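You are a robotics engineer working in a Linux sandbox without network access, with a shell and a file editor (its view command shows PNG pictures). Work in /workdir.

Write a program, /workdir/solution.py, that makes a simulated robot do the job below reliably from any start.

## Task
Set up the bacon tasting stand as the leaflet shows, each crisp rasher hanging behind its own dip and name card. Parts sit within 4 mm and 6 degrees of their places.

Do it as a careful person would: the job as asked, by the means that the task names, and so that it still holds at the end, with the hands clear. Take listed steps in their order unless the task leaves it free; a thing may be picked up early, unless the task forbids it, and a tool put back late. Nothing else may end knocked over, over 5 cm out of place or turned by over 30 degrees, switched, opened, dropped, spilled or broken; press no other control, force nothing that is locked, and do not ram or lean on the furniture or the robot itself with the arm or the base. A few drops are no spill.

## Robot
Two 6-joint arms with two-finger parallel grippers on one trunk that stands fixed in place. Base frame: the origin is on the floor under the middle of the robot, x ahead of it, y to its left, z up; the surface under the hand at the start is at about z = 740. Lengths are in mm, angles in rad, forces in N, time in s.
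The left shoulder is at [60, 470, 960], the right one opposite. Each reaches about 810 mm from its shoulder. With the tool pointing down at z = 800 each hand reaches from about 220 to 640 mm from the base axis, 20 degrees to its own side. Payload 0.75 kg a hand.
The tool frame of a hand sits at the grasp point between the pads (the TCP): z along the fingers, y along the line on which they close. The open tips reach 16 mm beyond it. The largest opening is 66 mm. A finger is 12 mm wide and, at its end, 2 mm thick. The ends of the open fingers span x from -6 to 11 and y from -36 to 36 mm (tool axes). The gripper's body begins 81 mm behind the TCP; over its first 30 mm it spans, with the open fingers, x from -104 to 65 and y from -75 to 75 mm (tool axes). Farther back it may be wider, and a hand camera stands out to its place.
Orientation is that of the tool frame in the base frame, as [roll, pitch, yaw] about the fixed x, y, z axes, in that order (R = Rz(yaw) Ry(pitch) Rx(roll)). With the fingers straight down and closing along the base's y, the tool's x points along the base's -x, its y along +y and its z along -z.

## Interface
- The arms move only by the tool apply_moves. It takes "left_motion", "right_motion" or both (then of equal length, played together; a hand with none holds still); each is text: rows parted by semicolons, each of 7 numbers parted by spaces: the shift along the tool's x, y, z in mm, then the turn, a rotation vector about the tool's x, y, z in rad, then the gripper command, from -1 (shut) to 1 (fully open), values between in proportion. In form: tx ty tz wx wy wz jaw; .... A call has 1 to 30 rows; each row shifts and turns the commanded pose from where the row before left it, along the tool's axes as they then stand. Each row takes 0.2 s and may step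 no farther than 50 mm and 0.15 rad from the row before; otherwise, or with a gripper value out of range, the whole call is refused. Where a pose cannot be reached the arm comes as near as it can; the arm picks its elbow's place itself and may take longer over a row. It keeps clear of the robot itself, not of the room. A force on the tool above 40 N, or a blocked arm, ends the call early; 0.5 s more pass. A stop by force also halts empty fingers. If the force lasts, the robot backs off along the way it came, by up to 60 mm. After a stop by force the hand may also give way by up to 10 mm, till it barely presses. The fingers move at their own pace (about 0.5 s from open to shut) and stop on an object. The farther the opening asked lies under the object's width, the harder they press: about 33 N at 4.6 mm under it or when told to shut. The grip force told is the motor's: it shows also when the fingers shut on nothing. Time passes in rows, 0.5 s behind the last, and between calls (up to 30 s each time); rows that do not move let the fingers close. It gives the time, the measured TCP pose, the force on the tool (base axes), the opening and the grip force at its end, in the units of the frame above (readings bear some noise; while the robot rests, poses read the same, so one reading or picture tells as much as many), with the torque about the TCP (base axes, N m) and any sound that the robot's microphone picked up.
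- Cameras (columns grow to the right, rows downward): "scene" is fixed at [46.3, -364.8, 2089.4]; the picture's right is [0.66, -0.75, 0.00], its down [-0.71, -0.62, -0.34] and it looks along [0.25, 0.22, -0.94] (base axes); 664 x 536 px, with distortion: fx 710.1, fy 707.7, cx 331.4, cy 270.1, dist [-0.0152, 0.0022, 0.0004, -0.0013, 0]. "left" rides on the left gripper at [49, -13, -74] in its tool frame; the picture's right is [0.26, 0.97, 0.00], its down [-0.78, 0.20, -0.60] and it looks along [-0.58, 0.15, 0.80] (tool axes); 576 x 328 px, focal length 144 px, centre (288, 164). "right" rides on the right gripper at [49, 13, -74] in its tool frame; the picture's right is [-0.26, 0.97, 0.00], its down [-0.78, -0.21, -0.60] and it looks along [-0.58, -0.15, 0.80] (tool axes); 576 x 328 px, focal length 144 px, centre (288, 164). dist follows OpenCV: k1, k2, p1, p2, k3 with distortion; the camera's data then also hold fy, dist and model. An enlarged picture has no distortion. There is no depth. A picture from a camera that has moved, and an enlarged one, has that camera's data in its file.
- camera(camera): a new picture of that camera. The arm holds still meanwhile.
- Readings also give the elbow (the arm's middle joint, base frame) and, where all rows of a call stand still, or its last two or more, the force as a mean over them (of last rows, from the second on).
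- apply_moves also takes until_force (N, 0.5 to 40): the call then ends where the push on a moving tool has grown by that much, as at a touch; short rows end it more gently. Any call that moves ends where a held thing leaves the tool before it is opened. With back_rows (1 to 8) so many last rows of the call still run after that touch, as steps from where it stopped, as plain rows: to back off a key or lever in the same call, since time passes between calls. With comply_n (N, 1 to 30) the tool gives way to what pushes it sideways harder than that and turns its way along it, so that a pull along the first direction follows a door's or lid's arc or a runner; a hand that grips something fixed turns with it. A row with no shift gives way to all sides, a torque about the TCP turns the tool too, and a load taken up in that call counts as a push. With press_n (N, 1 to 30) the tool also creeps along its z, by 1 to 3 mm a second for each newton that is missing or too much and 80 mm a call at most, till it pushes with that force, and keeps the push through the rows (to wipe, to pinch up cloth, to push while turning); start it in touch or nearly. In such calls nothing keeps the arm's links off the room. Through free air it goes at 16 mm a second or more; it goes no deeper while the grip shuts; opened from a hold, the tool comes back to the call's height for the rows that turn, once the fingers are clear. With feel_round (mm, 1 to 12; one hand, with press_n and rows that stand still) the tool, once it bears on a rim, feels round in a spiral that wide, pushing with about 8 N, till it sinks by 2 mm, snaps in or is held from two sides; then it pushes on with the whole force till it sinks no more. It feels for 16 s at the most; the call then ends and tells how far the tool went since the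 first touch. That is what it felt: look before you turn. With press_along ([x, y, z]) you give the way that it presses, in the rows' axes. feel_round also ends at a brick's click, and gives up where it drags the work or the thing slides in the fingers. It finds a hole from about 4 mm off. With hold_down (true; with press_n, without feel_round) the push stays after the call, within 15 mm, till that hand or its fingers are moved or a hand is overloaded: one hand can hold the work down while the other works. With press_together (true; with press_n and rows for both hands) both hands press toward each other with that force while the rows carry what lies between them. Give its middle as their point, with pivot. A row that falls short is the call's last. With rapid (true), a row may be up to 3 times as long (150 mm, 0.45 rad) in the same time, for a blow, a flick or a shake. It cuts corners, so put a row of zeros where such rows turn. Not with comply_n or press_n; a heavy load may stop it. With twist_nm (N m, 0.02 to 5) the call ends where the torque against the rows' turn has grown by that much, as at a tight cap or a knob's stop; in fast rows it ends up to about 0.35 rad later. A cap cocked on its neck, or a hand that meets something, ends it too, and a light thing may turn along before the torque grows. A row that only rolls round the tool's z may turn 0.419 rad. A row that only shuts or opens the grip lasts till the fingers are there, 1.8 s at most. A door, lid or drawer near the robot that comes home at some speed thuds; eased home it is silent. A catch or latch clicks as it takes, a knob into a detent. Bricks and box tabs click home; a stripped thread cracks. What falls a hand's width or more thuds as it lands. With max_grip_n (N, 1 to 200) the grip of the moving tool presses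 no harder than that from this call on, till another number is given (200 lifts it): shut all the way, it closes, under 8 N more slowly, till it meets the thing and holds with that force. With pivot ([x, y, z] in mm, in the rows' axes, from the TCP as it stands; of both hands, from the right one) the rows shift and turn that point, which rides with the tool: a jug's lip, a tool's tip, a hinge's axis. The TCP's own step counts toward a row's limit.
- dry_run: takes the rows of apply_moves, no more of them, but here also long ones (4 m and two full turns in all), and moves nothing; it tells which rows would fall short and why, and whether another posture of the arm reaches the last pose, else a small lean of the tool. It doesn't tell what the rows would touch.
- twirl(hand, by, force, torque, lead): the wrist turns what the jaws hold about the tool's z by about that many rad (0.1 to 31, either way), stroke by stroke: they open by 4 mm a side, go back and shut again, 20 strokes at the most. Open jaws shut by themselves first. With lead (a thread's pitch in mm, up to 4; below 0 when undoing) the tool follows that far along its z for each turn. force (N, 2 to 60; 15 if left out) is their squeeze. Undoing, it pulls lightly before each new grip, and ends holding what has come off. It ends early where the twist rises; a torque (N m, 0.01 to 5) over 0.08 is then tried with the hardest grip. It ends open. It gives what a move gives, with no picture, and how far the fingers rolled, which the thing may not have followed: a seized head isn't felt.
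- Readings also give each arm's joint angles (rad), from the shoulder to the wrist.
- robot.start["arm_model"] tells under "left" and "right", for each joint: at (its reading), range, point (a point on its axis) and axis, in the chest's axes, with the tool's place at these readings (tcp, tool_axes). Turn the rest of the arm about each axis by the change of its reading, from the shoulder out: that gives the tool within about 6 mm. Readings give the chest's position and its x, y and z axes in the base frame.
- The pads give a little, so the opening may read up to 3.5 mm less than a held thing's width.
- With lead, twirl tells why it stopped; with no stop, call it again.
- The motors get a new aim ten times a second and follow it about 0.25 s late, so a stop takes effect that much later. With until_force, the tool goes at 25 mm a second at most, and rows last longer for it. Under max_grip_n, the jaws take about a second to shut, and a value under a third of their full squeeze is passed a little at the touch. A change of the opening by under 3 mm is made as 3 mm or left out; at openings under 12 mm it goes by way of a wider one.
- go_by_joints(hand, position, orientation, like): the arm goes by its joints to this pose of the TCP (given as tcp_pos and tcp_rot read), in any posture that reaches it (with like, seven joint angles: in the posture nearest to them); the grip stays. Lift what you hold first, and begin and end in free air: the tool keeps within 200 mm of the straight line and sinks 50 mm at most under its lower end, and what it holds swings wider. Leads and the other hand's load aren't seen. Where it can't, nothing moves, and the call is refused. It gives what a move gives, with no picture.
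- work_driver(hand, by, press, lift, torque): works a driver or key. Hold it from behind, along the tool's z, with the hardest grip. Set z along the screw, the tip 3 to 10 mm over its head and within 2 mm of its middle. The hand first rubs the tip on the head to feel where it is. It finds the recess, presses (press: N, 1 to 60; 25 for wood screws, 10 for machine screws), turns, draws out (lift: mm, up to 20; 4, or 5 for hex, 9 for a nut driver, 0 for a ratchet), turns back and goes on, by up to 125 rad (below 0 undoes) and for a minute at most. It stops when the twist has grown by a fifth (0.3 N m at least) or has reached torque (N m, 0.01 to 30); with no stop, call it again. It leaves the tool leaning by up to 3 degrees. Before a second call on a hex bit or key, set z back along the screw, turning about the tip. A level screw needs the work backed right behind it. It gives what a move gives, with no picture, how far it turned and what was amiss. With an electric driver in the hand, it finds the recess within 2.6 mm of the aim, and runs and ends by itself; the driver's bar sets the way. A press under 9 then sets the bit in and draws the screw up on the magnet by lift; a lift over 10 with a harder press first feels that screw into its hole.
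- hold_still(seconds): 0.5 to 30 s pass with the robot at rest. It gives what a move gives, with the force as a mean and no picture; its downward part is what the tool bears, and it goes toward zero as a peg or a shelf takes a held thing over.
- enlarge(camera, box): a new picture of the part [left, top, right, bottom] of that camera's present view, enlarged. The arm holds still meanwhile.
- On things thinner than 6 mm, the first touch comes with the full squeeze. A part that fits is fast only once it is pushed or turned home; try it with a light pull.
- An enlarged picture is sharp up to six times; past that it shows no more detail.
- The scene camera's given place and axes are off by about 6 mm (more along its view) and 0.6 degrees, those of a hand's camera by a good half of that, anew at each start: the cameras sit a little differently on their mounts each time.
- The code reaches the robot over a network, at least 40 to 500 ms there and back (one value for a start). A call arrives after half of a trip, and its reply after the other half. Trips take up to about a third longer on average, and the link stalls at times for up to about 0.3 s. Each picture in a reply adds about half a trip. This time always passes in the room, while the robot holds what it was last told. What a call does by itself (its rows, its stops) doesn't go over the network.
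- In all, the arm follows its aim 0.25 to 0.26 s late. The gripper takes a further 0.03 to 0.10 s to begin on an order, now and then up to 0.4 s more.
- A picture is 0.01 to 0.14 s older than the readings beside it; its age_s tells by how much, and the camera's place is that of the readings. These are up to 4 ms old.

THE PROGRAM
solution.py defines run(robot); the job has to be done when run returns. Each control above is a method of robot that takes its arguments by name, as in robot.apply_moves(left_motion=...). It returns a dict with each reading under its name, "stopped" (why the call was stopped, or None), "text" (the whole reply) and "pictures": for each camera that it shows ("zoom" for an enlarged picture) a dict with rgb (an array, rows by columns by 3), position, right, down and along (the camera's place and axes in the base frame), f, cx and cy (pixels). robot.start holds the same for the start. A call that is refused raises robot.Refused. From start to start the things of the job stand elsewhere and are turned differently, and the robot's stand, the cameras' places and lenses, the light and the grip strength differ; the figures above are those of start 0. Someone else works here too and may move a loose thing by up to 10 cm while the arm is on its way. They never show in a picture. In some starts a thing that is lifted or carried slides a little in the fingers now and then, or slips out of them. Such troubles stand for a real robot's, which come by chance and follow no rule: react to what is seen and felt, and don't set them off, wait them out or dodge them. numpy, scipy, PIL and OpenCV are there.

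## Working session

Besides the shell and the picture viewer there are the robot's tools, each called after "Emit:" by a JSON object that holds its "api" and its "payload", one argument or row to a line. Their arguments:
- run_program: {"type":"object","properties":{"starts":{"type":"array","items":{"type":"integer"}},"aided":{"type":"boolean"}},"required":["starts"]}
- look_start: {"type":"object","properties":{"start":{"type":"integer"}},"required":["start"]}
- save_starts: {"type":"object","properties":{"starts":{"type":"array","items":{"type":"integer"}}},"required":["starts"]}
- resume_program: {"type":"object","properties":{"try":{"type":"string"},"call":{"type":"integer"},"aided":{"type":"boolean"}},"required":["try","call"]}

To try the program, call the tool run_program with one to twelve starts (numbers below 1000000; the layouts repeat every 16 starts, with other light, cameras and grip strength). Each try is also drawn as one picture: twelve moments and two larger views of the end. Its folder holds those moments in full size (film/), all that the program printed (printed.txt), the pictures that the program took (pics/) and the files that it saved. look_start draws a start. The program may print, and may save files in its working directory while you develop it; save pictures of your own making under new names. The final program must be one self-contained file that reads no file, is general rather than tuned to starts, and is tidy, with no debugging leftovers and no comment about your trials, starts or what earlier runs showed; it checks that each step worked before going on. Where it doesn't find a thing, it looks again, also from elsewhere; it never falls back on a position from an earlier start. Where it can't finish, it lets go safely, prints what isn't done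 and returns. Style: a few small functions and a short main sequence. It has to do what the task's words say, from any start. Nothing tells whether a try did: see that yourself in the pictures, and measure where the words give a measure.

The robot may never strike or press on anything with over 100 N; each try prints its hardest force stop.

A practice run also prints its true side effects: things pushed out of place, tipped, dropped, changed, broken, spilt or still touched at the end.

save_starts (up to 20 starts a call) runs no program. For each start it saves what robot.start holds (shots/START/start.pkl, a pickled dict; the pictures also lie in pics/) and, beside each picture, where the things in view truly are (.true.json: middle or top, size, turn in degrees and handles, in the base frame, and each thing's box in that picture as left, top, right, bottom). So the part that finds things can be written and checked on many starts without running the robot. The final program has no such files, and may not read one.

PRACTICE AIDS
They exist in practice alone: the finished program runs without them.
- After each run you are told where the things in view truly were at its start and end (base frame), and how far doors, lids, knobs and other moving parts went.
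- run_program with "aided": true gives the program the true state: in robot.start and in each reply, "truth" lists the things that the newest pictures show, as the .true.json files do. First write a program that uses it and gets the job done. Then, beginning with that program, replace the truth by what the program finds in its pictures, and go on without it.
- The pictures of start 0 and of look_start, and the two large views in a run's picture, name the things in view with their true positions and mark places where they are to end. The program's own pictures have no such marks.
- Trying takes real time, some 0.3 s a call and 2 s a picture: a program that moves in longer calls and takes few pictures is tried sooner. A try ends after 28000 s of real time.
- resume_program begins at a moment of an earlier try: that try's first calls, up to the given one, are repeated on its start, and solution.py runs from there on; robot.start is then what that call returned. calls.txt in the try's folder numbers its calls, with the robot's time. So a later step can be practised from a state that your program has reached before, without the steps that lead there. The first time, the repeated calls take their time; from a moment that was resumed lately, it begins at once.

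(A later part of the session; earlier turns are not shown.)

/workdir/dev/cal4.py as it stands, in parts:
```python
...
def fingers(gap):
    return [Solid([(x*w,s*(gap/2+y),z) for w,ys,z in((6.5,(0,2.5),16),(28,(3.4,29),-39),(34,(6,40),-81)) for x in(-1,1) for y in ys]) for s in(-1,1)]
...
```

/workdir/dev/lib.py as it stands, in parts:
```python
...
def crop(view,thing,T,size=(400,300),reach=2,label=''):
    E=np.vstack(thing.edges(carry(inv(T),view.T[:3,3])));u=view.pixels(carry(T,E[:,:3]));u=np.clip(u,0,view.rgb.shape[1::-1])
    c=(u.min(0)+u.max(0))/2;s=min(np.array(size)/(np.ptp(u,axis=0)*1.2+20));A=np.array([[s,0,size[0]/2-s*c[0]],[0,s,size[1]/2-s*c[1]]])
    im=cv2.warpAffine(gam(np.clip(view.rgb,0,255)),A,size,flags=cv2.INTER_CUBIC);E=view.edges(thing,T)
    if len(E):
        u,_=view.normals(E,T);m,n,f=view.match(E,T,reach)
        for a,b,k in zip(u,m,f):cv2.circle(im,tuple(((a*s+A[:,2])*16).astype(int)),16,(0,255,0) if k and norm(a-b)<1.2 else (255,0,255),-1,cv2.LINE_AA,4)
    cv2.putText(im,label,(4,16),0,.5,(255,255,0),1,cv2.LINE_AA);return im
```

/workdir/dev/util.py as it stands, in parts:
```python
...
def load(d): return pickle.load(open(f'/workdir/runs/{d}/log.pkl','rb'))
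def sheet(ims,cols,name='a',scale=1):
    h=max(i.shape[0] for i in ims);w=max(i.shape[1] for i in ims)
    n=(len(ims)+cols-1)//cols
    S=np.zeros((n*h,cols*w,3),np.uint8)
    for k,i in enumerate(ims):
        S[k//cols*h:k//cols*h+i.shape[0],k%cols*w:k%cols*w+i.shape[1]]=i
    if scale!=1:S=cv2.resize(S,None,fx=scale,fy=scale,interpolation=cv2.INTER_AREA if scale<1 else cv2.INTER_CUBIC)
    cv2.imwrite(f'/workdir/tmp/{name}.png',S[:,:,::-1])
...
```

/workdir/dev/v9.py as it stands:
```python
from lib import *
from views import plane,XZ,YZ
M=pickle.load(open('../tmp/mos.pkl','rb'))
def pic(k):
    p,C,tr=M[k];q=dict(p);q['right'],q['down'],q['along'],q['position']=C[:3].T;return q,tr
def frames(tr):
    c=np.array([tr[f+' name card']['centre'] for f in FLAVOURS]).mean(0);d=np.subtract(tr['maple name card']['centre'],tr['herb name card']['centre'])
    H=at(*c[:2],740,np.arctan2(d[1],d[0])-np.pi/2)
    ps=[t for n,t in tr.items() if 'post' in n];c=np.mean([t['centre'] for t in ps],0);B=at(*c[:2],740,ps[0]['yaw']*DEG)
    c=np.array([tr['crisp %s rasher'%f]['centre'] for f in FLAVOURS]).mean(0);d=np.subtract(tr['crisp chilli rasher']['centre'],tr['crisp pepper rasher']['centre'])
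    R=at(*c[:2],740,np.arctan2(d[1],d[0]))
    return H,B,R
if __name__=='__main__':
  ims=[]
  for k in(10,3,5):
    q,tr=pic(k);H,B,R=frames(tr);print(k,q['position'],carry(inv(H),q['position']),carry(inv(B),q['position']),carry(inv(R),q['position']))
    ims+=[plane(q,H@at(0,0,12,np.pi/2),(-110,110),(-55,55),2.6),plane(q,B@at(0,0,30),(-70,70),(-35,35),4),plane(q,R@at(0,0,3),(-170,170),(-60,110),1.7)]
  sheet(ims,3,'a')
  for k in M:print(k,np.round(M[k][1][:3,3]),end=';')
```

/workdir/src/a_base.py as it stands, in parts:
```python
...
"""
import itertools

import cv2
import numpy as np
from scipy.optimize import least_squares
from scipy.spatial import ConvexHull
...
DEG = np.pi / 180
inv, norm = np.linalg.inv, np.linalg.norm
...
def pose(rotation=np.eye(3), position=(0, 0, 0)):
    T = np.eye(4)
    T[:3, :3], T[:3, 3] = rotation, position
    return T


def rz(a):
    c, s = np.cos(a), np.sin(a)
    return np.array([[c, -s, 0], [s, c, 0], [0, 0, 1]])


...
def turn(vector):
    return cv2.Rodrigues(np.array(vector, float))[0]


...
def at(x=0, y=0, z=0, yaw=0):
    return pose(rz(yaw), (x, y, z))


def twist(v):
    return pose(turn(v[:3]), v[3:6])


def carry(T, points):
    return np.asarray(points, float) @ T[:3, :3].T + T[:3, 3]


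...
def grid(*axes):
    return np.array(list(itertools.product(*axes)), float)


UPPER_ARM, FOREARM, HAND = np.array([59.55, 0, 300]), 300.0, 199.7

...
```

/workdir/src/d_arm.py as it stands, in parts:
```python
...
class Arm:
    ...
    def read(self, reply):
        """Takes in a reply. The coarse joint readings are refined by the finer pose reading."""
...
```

View /workdir/tmp/b.png

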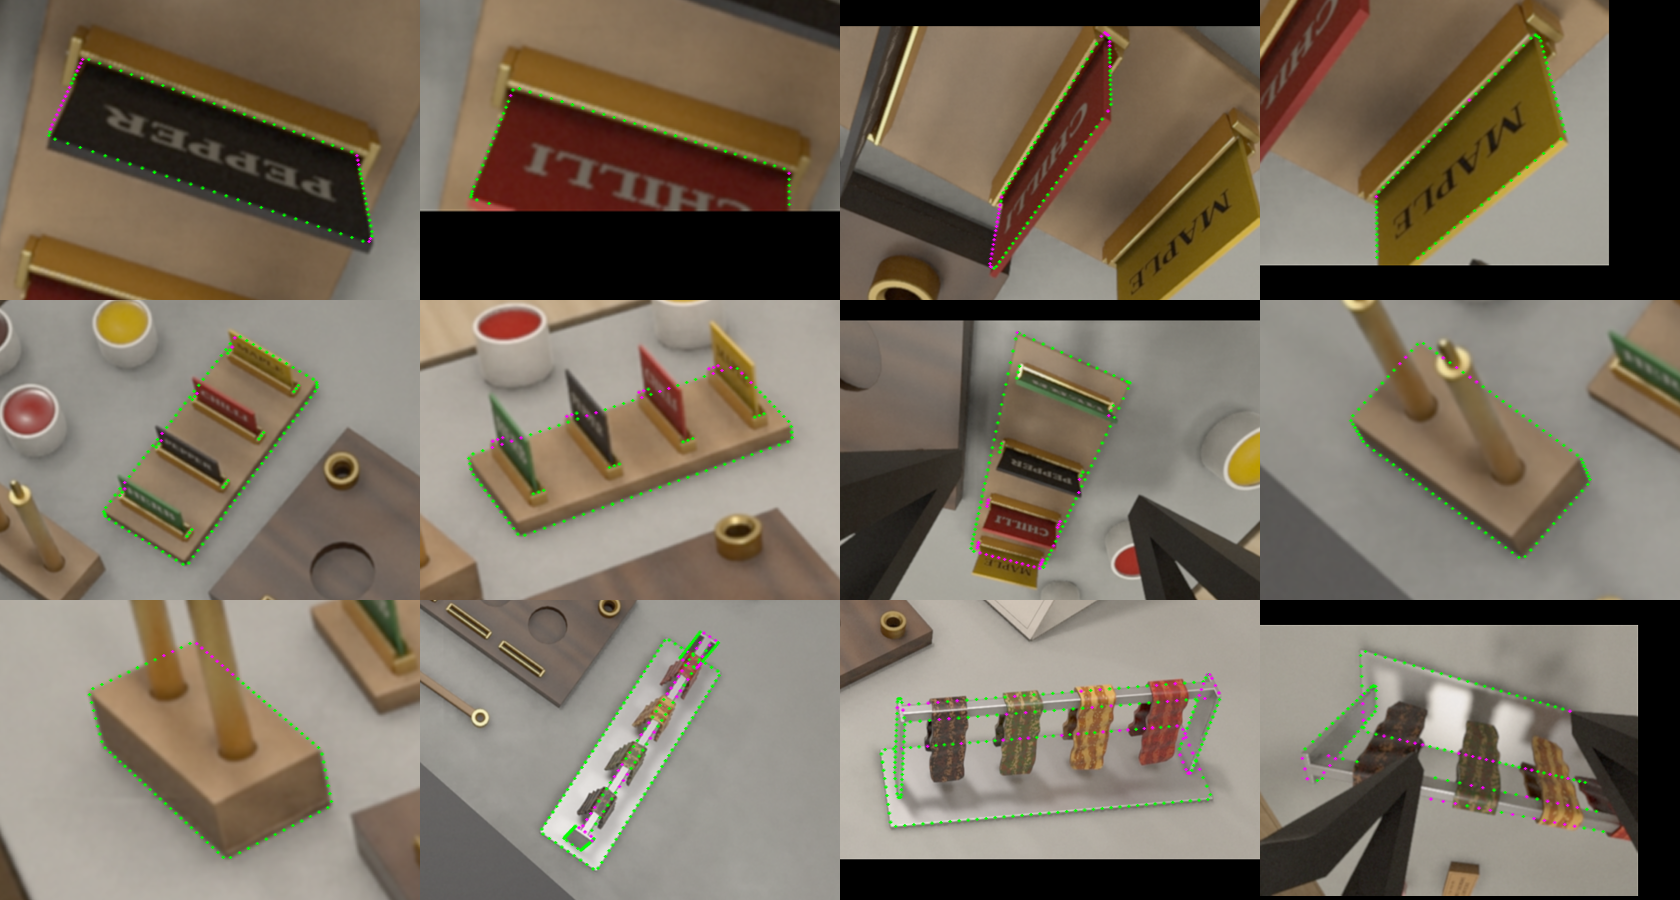

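```bash
cd /workdir && python - <<'E'
s=open('src/a_base.py').read()
s=s.replace("import itertools\n","import itertools\nfrom dataclasses import dataclass\n").replace("import least_squares","import least_squares, linear_sum_assignment")
s=s.replace('''def twist(v):''','''def twist(v):''').rstrip()+'\n'
s=s.replace('''UPPER_ARM, FOREARM''','''def spread(half, step):
    return np.arange(-(half // step), half // step + 1) * step


UPPER_ARM, FOREARM''',1)
open('src/a_base.py','w').write(s)
E
cat > src/b_things.py <<'E'


# ---------------------------------------------------------------- shapes
# An edge is a row of: point, tangent, direction to the inside, colour step towards the inside.

def tone(*rgb):
    return np.array(rgb) / norm(rgb)


DARK, LIGHT, ANY = tone(-1, -1, -1), tone(1, 1, 1), np.zeros(3)
BRASS, WOOD, VIVID = tone(.55, .25, -.8), tone(.5, -.1, -.85), tone(.1, -.3, -1)


def stroke(a, b, inward, colour, spacing=4):
    a, b = np.array(a, float), np.array(b, float)
    n = max(3, int(norm(b - a) / spacing))
    rest = np.full((n, 9), [*(b - a) / norm(b - a), *inward, *colour])
    return np.hstack([a + (np.arange(n)[:, None] + .5) / n * (b - a), rest])


def ring(centre, radius, colour, n=24):
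    a = np.arange(n) * 2 * np.pi / n
    out = np.stack([np.cos(a), np.sin(a), 0 * a], 1)
    return np.hstack([centre + radius * out, out @ rz(-np.pi / 2), -out, np.full((n, 3), colour)])


def polygon(corners, colour, spacing=4):
    corners = np.array(corners, float)
    return np.vstack([stroke(a, b, corners.mean(0) - (a + b) / 2, colour, spacing)
                      for a, b in zip(corners, np.roll(corners, 1, 0))])


def rectangle(x, y, half_x, half_y, z, colour, spacing=4):
    edges = polygon([(x + i * half_x, y + j * half_y, z) for i, j in ((1, 1), (-1, 1), (-1, -1), (1, -1))], colour, spacing)
    edges[:, 6:9] /= norm(edges[:, 6:9], axis=1, keepdims=True)
    return edges


def far(edges, eye, slope=0.0):
    """Those edges whose inside is turned to the eye; a negative slope takes more of them."""
    sight = eye - edges[:, :3]
    return edges[np.sum(sight * edges[:, 6:9], 1) > slope * abs(sight[:, 2])]


def near(edges, eye, slope=0.0):
    sight = eye - edges[:, :3]
    return edges[np.sum(sight * edges[:, 6:9], 1) <= slope * abs(sight[:, 2])]


def flanks(eye, radius, low, high, colour, spacing=3):
    """The two outlines of an upright cylinder."""
    half = np.arccos(radius / max(norm(eye[:2]), radius))
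    outs = [rz(np.arctan2(eye[1], eye[0]) + s * half)[:, 0] for s in (-1, 1)]
    return np.vstack([stroke(radius * o + [0, 0, low], radius * o + [0, 0, high], -o, colour, spacing) for o in outs])


def outline(eye, low, high, colour, spacing=4, along=(0, 1, 2), inner=False):
    """A box's outline; with inner, also the edges between two faces that are both in sight."""
    ends, found = np.array([low, high], float), [np.zeros((0, 12))]
    seen = np.array([eye < ends[0], eye > ends[1]])
    for k, s, t in itertools.product(along, (0, 1), (0, 1)):
        i, j = (k + 1) % 3, (k + 2) % 3
        both = seen[s, i] and seen[t, j]
        if seen[s, i] != seen[t, j] or (inner and both):
            a, inward = ends.copy(), np.zeros(3)
            a[:, i], a[:, j], inward[i], inward[j] = ends[s, i], ends[t, j], 1 - 2 * s, 1 - 2 * t
            found.append(stroke(*a, inward, ANY if both else colour, spacing))
    return np.vstack(found)


class Solid:
    """A convex body."""

    def __init__(self, corners):
        self.corners = np.array(corners, float)
        self.planes = np.unique(ConvexHull(self.corners).equations.round(6), axis=0)


def box(low, high):
    return Solid(grid(*zip(low, high)))


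def column(x, y, radius, low, high):
    return Solid(np.vstack([ring((x, y, z), radius * 1.02, ANY, 12)[:, :3] for z in (low, high)]))


class Bodies:
    """Solids in their places, each with its owner: a list of (owner, pose, solid)."""

    def __init__(self, placed):
        self.owners = [owner for owner, _, _ in placed]
        self.corners = [carry(T, solid.corners) for _, T, solid in placed]
        self.planes = [solid.planes @ inv(T) for _, T, solid in placed]
        self.packed = [(np.vstack(rows), np.cumsum([0] + [len(r) for r in rows[:-1]])) if placed else None
                       for rows in (self.corners, self.planes)]

    def beyond(self, other):
        """For each of these solids and each of the other's, how far the latter lies outside a face of the former."""
        (planes, plane_starts), (corners, corner_starts) = self.packed[1], other.packed[0]
        heights = planes[:, :3] @ corners.T + planes[:, 3:]
        return np.maximum.reduceat(np.minimum.reduceat(heights, corner_starts, 1), plane_starts, 0)

    def gap(self, other):
        return np.maximum(self.beyond(other), other.beyond(self).T).min()


# ---------------------------------------------------------------- the things of the job

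COLUMNS = {'maple': -120, 'pepper': -40, 'chilli': 40, 'herb': 120}
BOARD, WELL_Y, WELL_Z, SLOT_Y, SOCKET_X, SOCKET_Y, SOCKET_Z, SHOULDER = 22, -12, 10, -68, 168, 50, 10, 150
SOCKETS, HOLDER_SLOTS = (-SOCKET_X, SOCKET_X), (-72, -24, 24, 72)
STAND_FACE, STAND_FOOT = rectangle(0, 0, 190, 85, BOARD - .4, DARK, 7), rectangle(0, 0, 190, 85, 0, DARK, 14)
WELL_RIMS = np.vstack([ring((x, WELL_Y, BOARD - .4), 24, DARK, 32) for x in COLUMNS.values()])
STAND_LIPS = np.vstack([rectangle(x, SLOT_Y, 31.05, 4.8, 31.25, LIGHT, 5) for x in COLUMNS.values()])
SOCKET_RIMS = np.vstack([ring((x, SOCKET_Y, 36), r, c) for x in SOCKETS for r, c in ((13, LIGHT), (9.6, DARK))])
HOLDER_LIPS = np.vstack([rectangle(0, y, 31.05, 4.8, 21.25, LIGHT, 8) for y in HOLDER_SLOTS])
EYE_RIMS, EYE_FEET, EYE_HOLES = (np.vstack([ring((x, 0, z), r, c) for x in SOCKETS])
                                 for z, r, c in ((14, 10.3, BRASS), (0, 10.3, BRASS), (14, 6.35, DARK)))
SHEET = pose(turn([61.2 * DEG, 0, 0]), (0, 0, 3))


def stand_edges(eye):
    rims = far(WELL_RIMS, eye, .15)
    floors = rims * ([1] * 9 + [-1] * 3) - 12.4 * np.eye(12)[2]
    return [far(STAND_FACE, eye), near(STAND_FOOT, eye, -.15), rims, floors, far(STAND_LIPS, eye, -.05), SOCKET_RIMS]


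def leaflet_edges(eye):
    edges = np.vstack([rectangle(0, 151.5, 210, 151.5, 0, ANY, 20), rectangle(152, 64, 45, 20.5, 0, DARK, 8),
                       polygon([(-196, 189, 0), (-117, 173, 0), (-105, 195, 0), (-182, 210, 0)], DARK, 8)])
    return [np.hstack([carry(SHEET, edges[:, :3]), edges[:, 3:6] @ SHEET[:3, :3].T, edges[:, 6:9] @ SHEET[:3, :3].T, edges[:, 9:]])]


def rack_edges(eye):
    return [rectangle(0, 0, 144.5, 39.5, 3, ANY, 8), outline(eye, (-130, -5, 106), (130, 5, 116), ANY, 12, along=[0]),
            *[outline(eye, (x - 1.5, -11.5, 3), (x + 1.5, 11.5, 116), ANY, 12) for x in (-135, 135)]]


def holder_edges(eye):
    return [outline(eye, (-37.7, -89.7, 0), (37.7, 89.7, 12), WOOD, 6), far(HOLDER_LIPS, eye, -.05)]


def block_edges(eye):
    return [outline(eye, (-50, -25, 0), (50, 25, 29.6), WOOD)]


def cup_edges(eye):
    return [ring((0, 0, 35), 20.25, VIVID, 36), far(ring((0, 0, 35), 22.8, LIGHT, 36), eye, -.1),
            flanks(eye, 23, 5, 33, ANY, 4), near(ring((0, 0, 2), 22.8, ANY, 36), eye, -.2)]


def card_edges(eye):
    return [outline(eye, (-27.9, -.9, 0), (27.9, .9, 44), VIVID, 2, inner=True)]


def post_edges(eye):
    top = ring((0, 0, SHOULDER), 7, BRASS, 16)
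    return [flanks(eye, 7, 3, SHOULDER, BRASS, 5), flanks(eye, 3.45, SHOULDER + 3, 163, BRASS), far(top, eye, -.1),
            near(top, eye, -.1) * ([1] * 9 + [0] * 3), near(ring((0, 0, .5), 6.8, ANY, 32), eye, -.03)]


def rail_edges(eye):
    return [outline(eye, (-156, -5, 2), (156, 5, 12), WOOD, 4, along=[0]), EYE_HOLES,
            far(EYE_RIMS[abs(EYE_RIMS[:, 0]) > 160], eye, -.1), near(EYE_FEET[abs(EYE_FEET[:, 0]) > 160], eye, -.15)]


def rasher_edges(eye):
    legs = outline(eye, (-14.7, -8.3, -60), (14.7, 8.3, 0), VIVID, 5, along=[2])
    legs[:, 1] *= 1 - legs[:, 2] / 130
    top = rectangle(0, 0, 14.7, 7.6, 1.8, VIVID, 1.5)
    return [legs, far(top, eye, -.1), near(top, eye, -.1)[:0],
            near(rectangle(0, 0, 14.7, 7.6, 0, VIVID, 1.5), eye, -.1)[:0]]


def finger_edges(eye):
    """The tips of the open fingers."""
    return [stroke(np.multiply(a, [1, s, 1]), np.multiply(b, [1, s, 1]), inward, DARK, 1.5) for s in (-1, 1)
            for a, b, inward in (((6.9, 36.3, 15), (12.8, 49, -14), (-1, -s, 0)), ((-1.5, 33, 15.5), (5.5, 33, 15.5), (0, 0, -1)),
                                 ((-2.9, 33, 15), (-10.6, 34.9, -14), (1, 0, 0)))]


@dataclass(eq=False)
class Kind:
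    """What things of one sort look like, and how they are handled."""
    name: str
    edges: callable
    solids: list
    period: float = 180          # degrees after which it looks the same; 0 if it is round
    core: object = None          # points that show its flavour's colour
    palette: dict = None         # those colours, as tint() gives them
    width: float = 0             # between the pads
    opening: float = 66
    force: float = 200
    depth: float = 0             # how far it sinks into its seat
    grasps: tuple = ()           # the fingertips' x and z on it, and the hand's tilt in degrees
    leans: tuple = ((0,), (0,))  # sideways leans in degrees that it bears when taken and when put
    slopes: tuple = (0,)         # of its way out of the seat, along its x


STAND = Kind('stand', stand_edges, [box((-190, -85, 0), (190, 85, BOARD))]
             + [box((x - 31, SLOT_Y - 4.6, BOARD), (x + 31, SLOT_Y + 4.6, 31)) for x in COLUMNS.values()]
             + [column(x, SOCKET_Y, 12.6, BOARD, 36) for x in SOCKETS], 360)
LEAFLET = Kind('leaflet', leaflet_edges, [Solid([(x, y, z) for x in (-215, 215) for y, z in ((-5, 0), (145, 275), (230, 0))])], 360)
RACK = Kind('rack', rack_edges, [box((-145, -40, 0), (145, 40, 3)), box((-135, -5, 106), (135, 5, 116))]
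            + [box((x - 2, -12, 3), (x + 2, 12, 117)) for x in (-135, 135)])
HOLDER = Kind('card holder', holder_edges, [box((-38, -90, 0), (38, 90, 12))]
              + [box((-31, y - 4.6, 12), (31, y + 4.6, 21)) for y in HOLDER_SLOTS])
BLOCK = Kind('post block', block_edges, [box((-50, -25, 0), (50, 25, 30))])
CUP = Kind('cup', cup_edges, [column(0, 0, 23, 0, 36)], 0, grid(spread(12, 4), spread(12, 4), [33]),
           {'maple': (.8, .55, 0), 'pepper': (.15, .02, 0), 'chilli': (.7, .01, 0), 'herb': (.25, .45, 0)},
           46, 66, 15, 12, [(0, 21, t) for t in (0, 10, 20, 28, 35)])
CARD = Kind('card', card_edges, [box((-28, -1, 0), (28, 1, 44))], 180, grid(spread(24, 4), [0], [18, 22, 32, 36, 40]),
            {'maple': (.8, .55, 0), 'pepper': (0, 0, 0), 'chilli': (.7, .01, 0), 'herb': (0, .45, .1)},
            2, 24, 200, 9.3, [(x, 31, t) for x, t in ((0, 0), (0, 15), (0, 28), (-8, 35), (-16, 40))], ((0, 4, -4, 8, -8), (0, 3, -3)))
POST = Kind('post', post_edges, [column(0, 0, 7, 0, SHOULDER), column(0, 0, 3.5, SHOULDER, 171)], 0, None, None,
            14, 46, 200, 26, [(0, z, t) for z, t in ((120, 10), (120, 25), (105, 40), (88, 50), (75, 60))])
RAIL = Kind('rail', rail_edges, [box((-158, -5, 2), (158, 5, 12))] + [column(x, 0, 10, 0, 14) for x in SOCKETS], 180, None, None,
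            10, 36, 200, 21, [(x, 4.5 + t / 30, t) for x, t in ((0, 0), (0, 15), (0, 28), (-25, 35), (-50, 38))], ((0, 4, -4), (0,)))
RASHER = Kind('rasher', rasher_edges, [Solid([(x, s * y, z) for x in (-15, 15) for s in (-1, 1) for y, z in ((8.4, 2), (16, -85))])],
              180, grid(spread(10, 2), [-4, 0, 4], [-2, 1]),
              {'maple': (.8, .55, 0), 'pepper': (0, 0, 0), 'chilli': (.7, .01, 0), 'herb': (0, .45, .1)},
              17, 42, 8, 86, [(x, -8, t) for x, t in ((0, 0), (0, 15), (0, 28), (-4, 39))], ((0, 5, -5), (0, 8, -8, 15, -15)), (0, -.4, -.8))
FINGERS = Kind('fingers', finger_edges, [])


@dataclass(eq=False)
class Thing:
    kind: Kind
    label: str = ''
    T: object = None             # its pose; None while it is not found
    support: object = None       # the thing that it stands in or hangs on
    goal: object = None          # its pose on the finished stand

    def __str__(self):
        return ('the %s %s' % (self.label, self.kind.name)).replace('  ', ' ')

    def bodies(self, T=None):
        return [(self, self.T if T is None else T, solid) for solid in self.kind.solids]
E
cat > src/c_vision.py <<'E'


# ---------------------------------------------------------------- seeing

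def sample(image, pixels, how=cv2.INTER_LINEAR, border=cv2.BORDER_REPLICATE):
    return cv2.remap(image, pixels.astype(np.float32), None, how, borderMode=border)


def strength(steps, colour):
    """How far colour steps go the expected way; their size where any way will do."""
    size = np.sqrt(np.einsum('...i,...i', steps, steps))
    return np.where(colour.any(-1), np.einsum('...i,...i', steps, colour), 0.7 * size)


class View:
    """A picture, its camera's pose, and the bodies that may stand in the way."""

    def __init__(self, picture, T, bodies=()):
        self.T, self.f, self.centre = T, picture['f'], np.array([picture['cx'], picture['cy']]) - 0.5
        self.rgb = cv2.GaussianBlur(picture['rgb'].astype(np.float32), (0, 0), 0.8)
        self.bodies = Bodies(bodies)

    def pixels(self, points):
        local = (points - self.T[:3, 3]) @ self.T[:3, :3]
        return local[..., :2] / np.maximum(local[..., 2:], 1) * self.f + self.centre

    def pixel_size(self, points):
        return np.maximum((points - self.T[:3, 3]) @ self.T[:3, 2], 1) / self.f

    def shows(self, points, owner=None):
        pixels, eye = self.pixels(points), self.T[:3, 3]
        seen = ((pixels > 3) & (pixels < np.array(self.rgb.shape[1::-1]) - 4)).all(1)
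        if self.bodies.owners and seen.any():
            (planes, starts), rays = self.bodies.packed[1], points[seen] - eye
            slope = rays @ planes[:, :3].T
            crossing = (0.7 - planes[:, :3] @ eye - planes[:, 3]) / np.where(slope == 0, 1e-9, slope)
            enters = np.maximum.reduceat(np.where(slope < 0, crossing, 0), starts, 1)
            leaves = np.minimum.reduceat(np.where(slope >= 0, crossing, 9), starts, 1)
            hidden = (enters < leaves) & ((1 - enters) * norm(rays, axis=1, keepdims=True) > 4)
            seen[seen] = ~hidden[:, [other is not owner for other in self.bodies.owners]].any(1)
        return seen

    def edges(self, thing, T):
        """The thing's edges that this view should show if it stood at T."""
        edges = np.vstack(thing.kind.edges(carry(inv(T), self.T[:3, 3])))
        return edges[self.shows(carry(T, edges[:, :3]), thing)]

    def normals(self, edges, T):
        """Where the edges lie in the picture, and the direction across them to the inside."""
        pixels, ahead, inside = (self.pixels(carry(T, edges[:, :3] + 0.05 * d)) for d in (0, edges[:, 3:6], edges[:, 6:9]))
        across = (ahead - pixels)[:, ::-1] * [-1, 1]
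        across *= np.sign(np.sum(across * (inside - pixels), 1, keepdims=True))
        return pixels, across / (norm(across, axis=1, keepdims=True) + 1e-12)

    def match(self, edges, T, reach):
        """For each edge the best colour step within reach (px): its pixel, its normal, and if there is one."""
        pixels, across = self.normals(edges, T)
        offsets = spread(reach + 2, 0.5)
        profile = sample(self.rgb, pixels[:, None] + across[:, None] * offsets[:, None], cv2.INTER_CUBIC)
        steps = strength((profile[:, 2:] - profile[:, :-2]) / (profile.mean(1, keepdims=True) + 15), edges[:, None, 9:])
        before, here, after, offsets = steps[:, :-2], steps[:, 1:-1], steps[:, 2:], offsets[2:-2]
        merit = ((here > before) & (here >= after)) * np.minimum(here, 0.3) * np.exp(-0.5 * (offsets / reach) ** 2)
        best = np.arange(len(edges)), merit.argmax(1)
        shift = offsets[best[1]] + 0.25 * (before - after)[best] / np.minimum((before + after - 2 * here)[best], -1e-9)
        found = merit[best] > 0.035
        return pixels + across * np.where(found, shift, 0)[:, None], across, found

    def tint(self, thing, T):
        """The thing's colour in linear light, as a share of the table's, less any white gloss."""
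        points = carry(T, thing.kind.core)
        seen = self.shows(points, thing)
        table = np.percentile(self.rgb[::8, ::8], 75, axis=(0, 1))
        light = (sample(self.rgb, self.pixels(points[seen] if seen.any() else points)[None])[0] / table) ** 2.2
        return np.sqrt(np.median(light - light.min(1, keepdims=True), 0))


def search(view, thing, poses, shifts, blur):
    """Tries each pose with each shift; gives the best (merit, pose) for each pose, best first."""
    results, slopes = [], {}
    for T in poses:
        edges = view.edges(thing, T)
        if len(edges) < 6:
            continue
        edges = edges[::len(edges) // 60 + 1]
        points = carry(T, edges[:, :3])
        sigma = 1.5 ** round(np.log(np.clip(blur / np.median(view.pixel_size(points)), 1, 25)) / np.log(1.5))
        if sigma not in slopes:
            shade = cv2.GaussianBlur(np.log(view.rgb + 15), (0, 0), sigma)
            slopes[sigma] = [cv2.Sobel(shade, -1, i, 1 - i, scale=sigma * 0.31) for i in (1, 0)]
        across, pixels = view.normals(edges, T)[1].astype(np.float32), view.pixels(points + shifts[:, None])
        steps = sum(sample(slopes[sigma][i], pixels, border=cv2.BORDER_CONSTANT) * across[:, i:i + 1] for i in (0, 1))
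        merit = np.clip(strength(steps, edges[:, 9:].astype(np.float32)), -0.1, 0.25).sum(1) / (len(edges) + 8)
        results.append((merit.max(), at(*shifts[merit.argmax()]) @ T))
    return sorted(results, key=lambda result: -result[0])


def adjust(sightings, x, doubt, reach):
    """Fits the unknowns x, whose prior is 0 give or take doubt, to the edges found within reach (mm).
    A sighting is (view, thing, place), with the thing at place(x). Gives the share that agrees, and x."""
    for span in reach * np.array([1, .7, .45, .3, .15, 0, 0]):
        seen = []
        for view, thing, place in sightings:
            T = place(x)
            edges = view.edges(thing, T)
            if len(edges) > 3:
                size = np.median(view.pixel_size(carry(T, edges[:, :3])))
                grain = np.hypot(0.4, 0.15 / size)
                radius = np.clip(span / size, 1.5 + 2 * grain, 30)
                seen.append((view, place, edges[:, :3], *view.match(edges, T, radius), grain, radius / 4))
        if not seen:
            return 0.0, x

        def errors(x):
            return np.concatenate([np.sum((v.pixels(carry(f(x), p)) - m) * n, 1) for v, f, p, m, n, *_ in seen])
        found, grain, scale, count = np.hstack([np.broadcast_arrays(*s[5:], s[5].sum()) for s in seen])
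        error = errors(x)
        jacobian = np.stack([errors(x + d) - error for d in np.eye(len(x)) * 1e-5], 1) / 1e-5
        for _ in range(3):
            weight = found / (1 + (error / scale) ** 2) / (grain ** 2 * np.maximum(1, count / 25))
            x = x - np.linalg.solve(jacobian.T * weight @ jacobian + np.diag(doubt ** -2.0),
                                    jacobian.T @ (weight * error) + x / doubt ** 2)
            error = errors(x)
    return np.sum(found * (abs(error) < 2.5 * grain)) / (len(found) + 5), x


def fit(views, thing, T, doubt, reach, about=None):
    """Refines a pose that is good to doubt: turns in degrees, then shifts, on its own axes or those of about."""
    about = T if about is None else about
    rest = inv(about) @ T

    def place(x):
        return about @ twist(x) @ rest
    share, x = adjust([(view, thing, place) for view in views], np.zeros(6), np.multiply(doubt, [DEG] * 3 + [1] * 3), reach)
    return share, place(x)


def best_of(fits):
    return max(fits, key=lambda result: result[0])
E
cd dev && cat > s4.py <<'E'
from lib import *
M=pickle.load(open('../tmp/mos.pkl','rb'))
from v9 import frames
def P(t,dz=0): return at(*t['centre'][:2],t['foot_top_z'][0]+dz,t['yaw']*DEG)
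NAMES={CUP:dict(maple='mustard cup',pepper='barbecue sauce cup',chilli='ketchup cup',herb='herb dip cup'),CARD:{f:f+' name card' for f in COLUMNS},RASHER:{f:'crisp %s rasher'%f for f in COLUMNS}}
def truth_things(k):
    tr=M[k][2];H,B,R=frames(tr);L=[Thing(STAND,'',P(tr['walnut tasting stand'])),Thing(HOLDER,'',H),Thing(BLOCK,'',B),Thing(RACK,'',R),Thing(RAIL,'',P(tr['bacon rail']))]
    for kind,N in NAMES.items():L+=[Thing(kind,f,P(tr[n],85*(kind is RASHER))) for f,n in N.items() if n in tr]
    return L+[Thing(POST,'',P(t)) for n,t in tr.items() if 'post' in n]
if __name__=='__main__':
  res={};ims=[]
  for k in M:
    L=truth_things(k);v=View(M[k][0],M[k][1],[b for t in L for b in t.bodies()])
    for t in L:
        if t.kind is STAND:continue
        sh,T=fit([v],t,t.T,(.5,.5,1.5,2,2,.7),2.5);d=(inv(t.T)@T)[:3,3]
        res.setdefault((t.kind.name,t.label),[]).append(np.r_[sh,d,v.tint(t,T) if t.kind.palette else [0]*3])
        if t.kind in(RASHER,CARD) and k in(0,13,10) and t.label in('pepper','maple'):ims.append(crop(v,t,T,(280,280)))
  for n,r in res.items():
    r=np.array(r);print(n,'share %.2f %.2f'%(r[:,0].min(),r[:,0].mean()),r[:,1:4].mean(0),r[:,1:4].std(0),'tint',r[:,4:].min(0),r[:,4:].mean(0),r[:,4:].max(0))
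  sheet(ims,6)
E
sed -i 's/^FLAV.*//; s/for f in FLAVOURS/for f in COLUMNS/g' v9.py; sed -i 's/thing.edges(/thing.kind.edges(/' lib.py; python s4.py
```

```text
('card holder', '') share 0.83 0.91 [-0.15  0.43 -0.08] [0.46 1.55 0.19] tint [0. 0. 0.] [0. 0. 0.] [0. 0. 0.]
('post block', '') share 0.81 0.92 [-0.14  0.34 -0.02] [1.05 1.57 0.13] tint [0. 0. 0.] [0. 0. 0.] [0. 0. 0.]
('rack', '') share 0.49 0.73 [-0.13  0.02 -0.43] [1.15 0.6  0.13] tint [0. 0. 0.] [0. 0. 0.] [0. 0. 0.]
('rail', '') share 0.84 0.94 [-0.15 -0.44  0.09] [0.69 0.53 0.11] tint [0. 0. 0.] [0. 0. 0.] [0. 0. 0.]
('cup', 'maple') share 0.79 0.87 [-0.24 -0.29 -0.01] [1.39 1.65 0.14] tint [1.12 0.85 0.  ] [1.25 0.96 0.  ] [1.35 1.04 0.  ]
('cup', 'pepper') share 0.84 0.87 [ 0.2   0.78 -0.03] [1.38 1.83 0.18] tint [0.23 0.   0.  ] [0.31 0.1  0.01] [0.33 0.12 0.12]
('cup', 'chilli') share 0.83 0.88 [ 0.14  0.65 -0.04] [1.15 1.95 0.1 ] tint [0.55 0.   0.  ] [0.79 0.05 0.14] [0.9  0.1  0.57]
('cup', 'herb') share 0.20 0.83 [ 0.41  0.87 -0.  ] [1.21 1.65 0.15] tint [0.   0.19 0.  ] [0.47 0.73 0.01] [0.54 0.83 0.1 ]
('card', 'maple') share 0.62 0.67 [ 0.31 -0.12 -0.04] [1.37 0.86 0.07] tint [0.44 0.29 0.  ] [0.59 0.42 0.  ] [0.8  0.56 0.  ]
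('card', 'pepper') share 0.55 0.65 [0.67 0.36 0.01] [0.75 1.2  0.05] tint [0.08 0.05 0.  ] [0.12 0.08 0.  ] [0.15 0.1  0.  ]
('card', 'chilli') share 0.51 0.65 [ 0.9  -0.15 -0.02] [0.71 1.31 0.03] tint [0.4  0.07 0.  ] [0.45 0.08 0.  ] [0.49 0.09 0.  ]
('card', 'herb') share 0.57 0.63 [ 1.13 -0.35 -0.05] [1.17 1.13 0.06] tint [0.05 0.26 0.  ] [0.1 0.3 0. ] [0.14 0.35 0.  ]
('rasher', 'maple') share 0.45 0.76 [ 0.43 -0.39  0.07] [1.6  0.63 0.06] tint [1.05 0.6  0.  ] [1.09 0.63 0.  ] [1.16 0.68 0.  ]
('rasher', 'pepper') share 0.49 0.77 [-0.63  0.04  0.04] [1.66 0.9  0.08] tint [0.18 0.   0.  ] [0.29 0.07 0.04] [0.34 0.14 0.22]
('rasher', 'chilli') share 0.56 0.75 [-0.74 -0.53  0.03] [1.58 0.58 0.07] tint [0.82 0.1  0.  ] [0.86 0.14 0.  ] [0.92 0.17 0.  ]
('rasher', 'herb') share 0.52 0.78 [-0.78 -0.14  0.03] [1.64 0.7  0.07] tint [0.52 0.43 0.  ] [0.56 0.48 0.  ] [0.59 0.53 0.  ]
('post', '') share 0.21 0.62 [-0.08  0.31 -0.01] [0.82 1.26 0.06] tint [0. 0. 0.] [0. 0. 0.] [0. 0. 0.]
```

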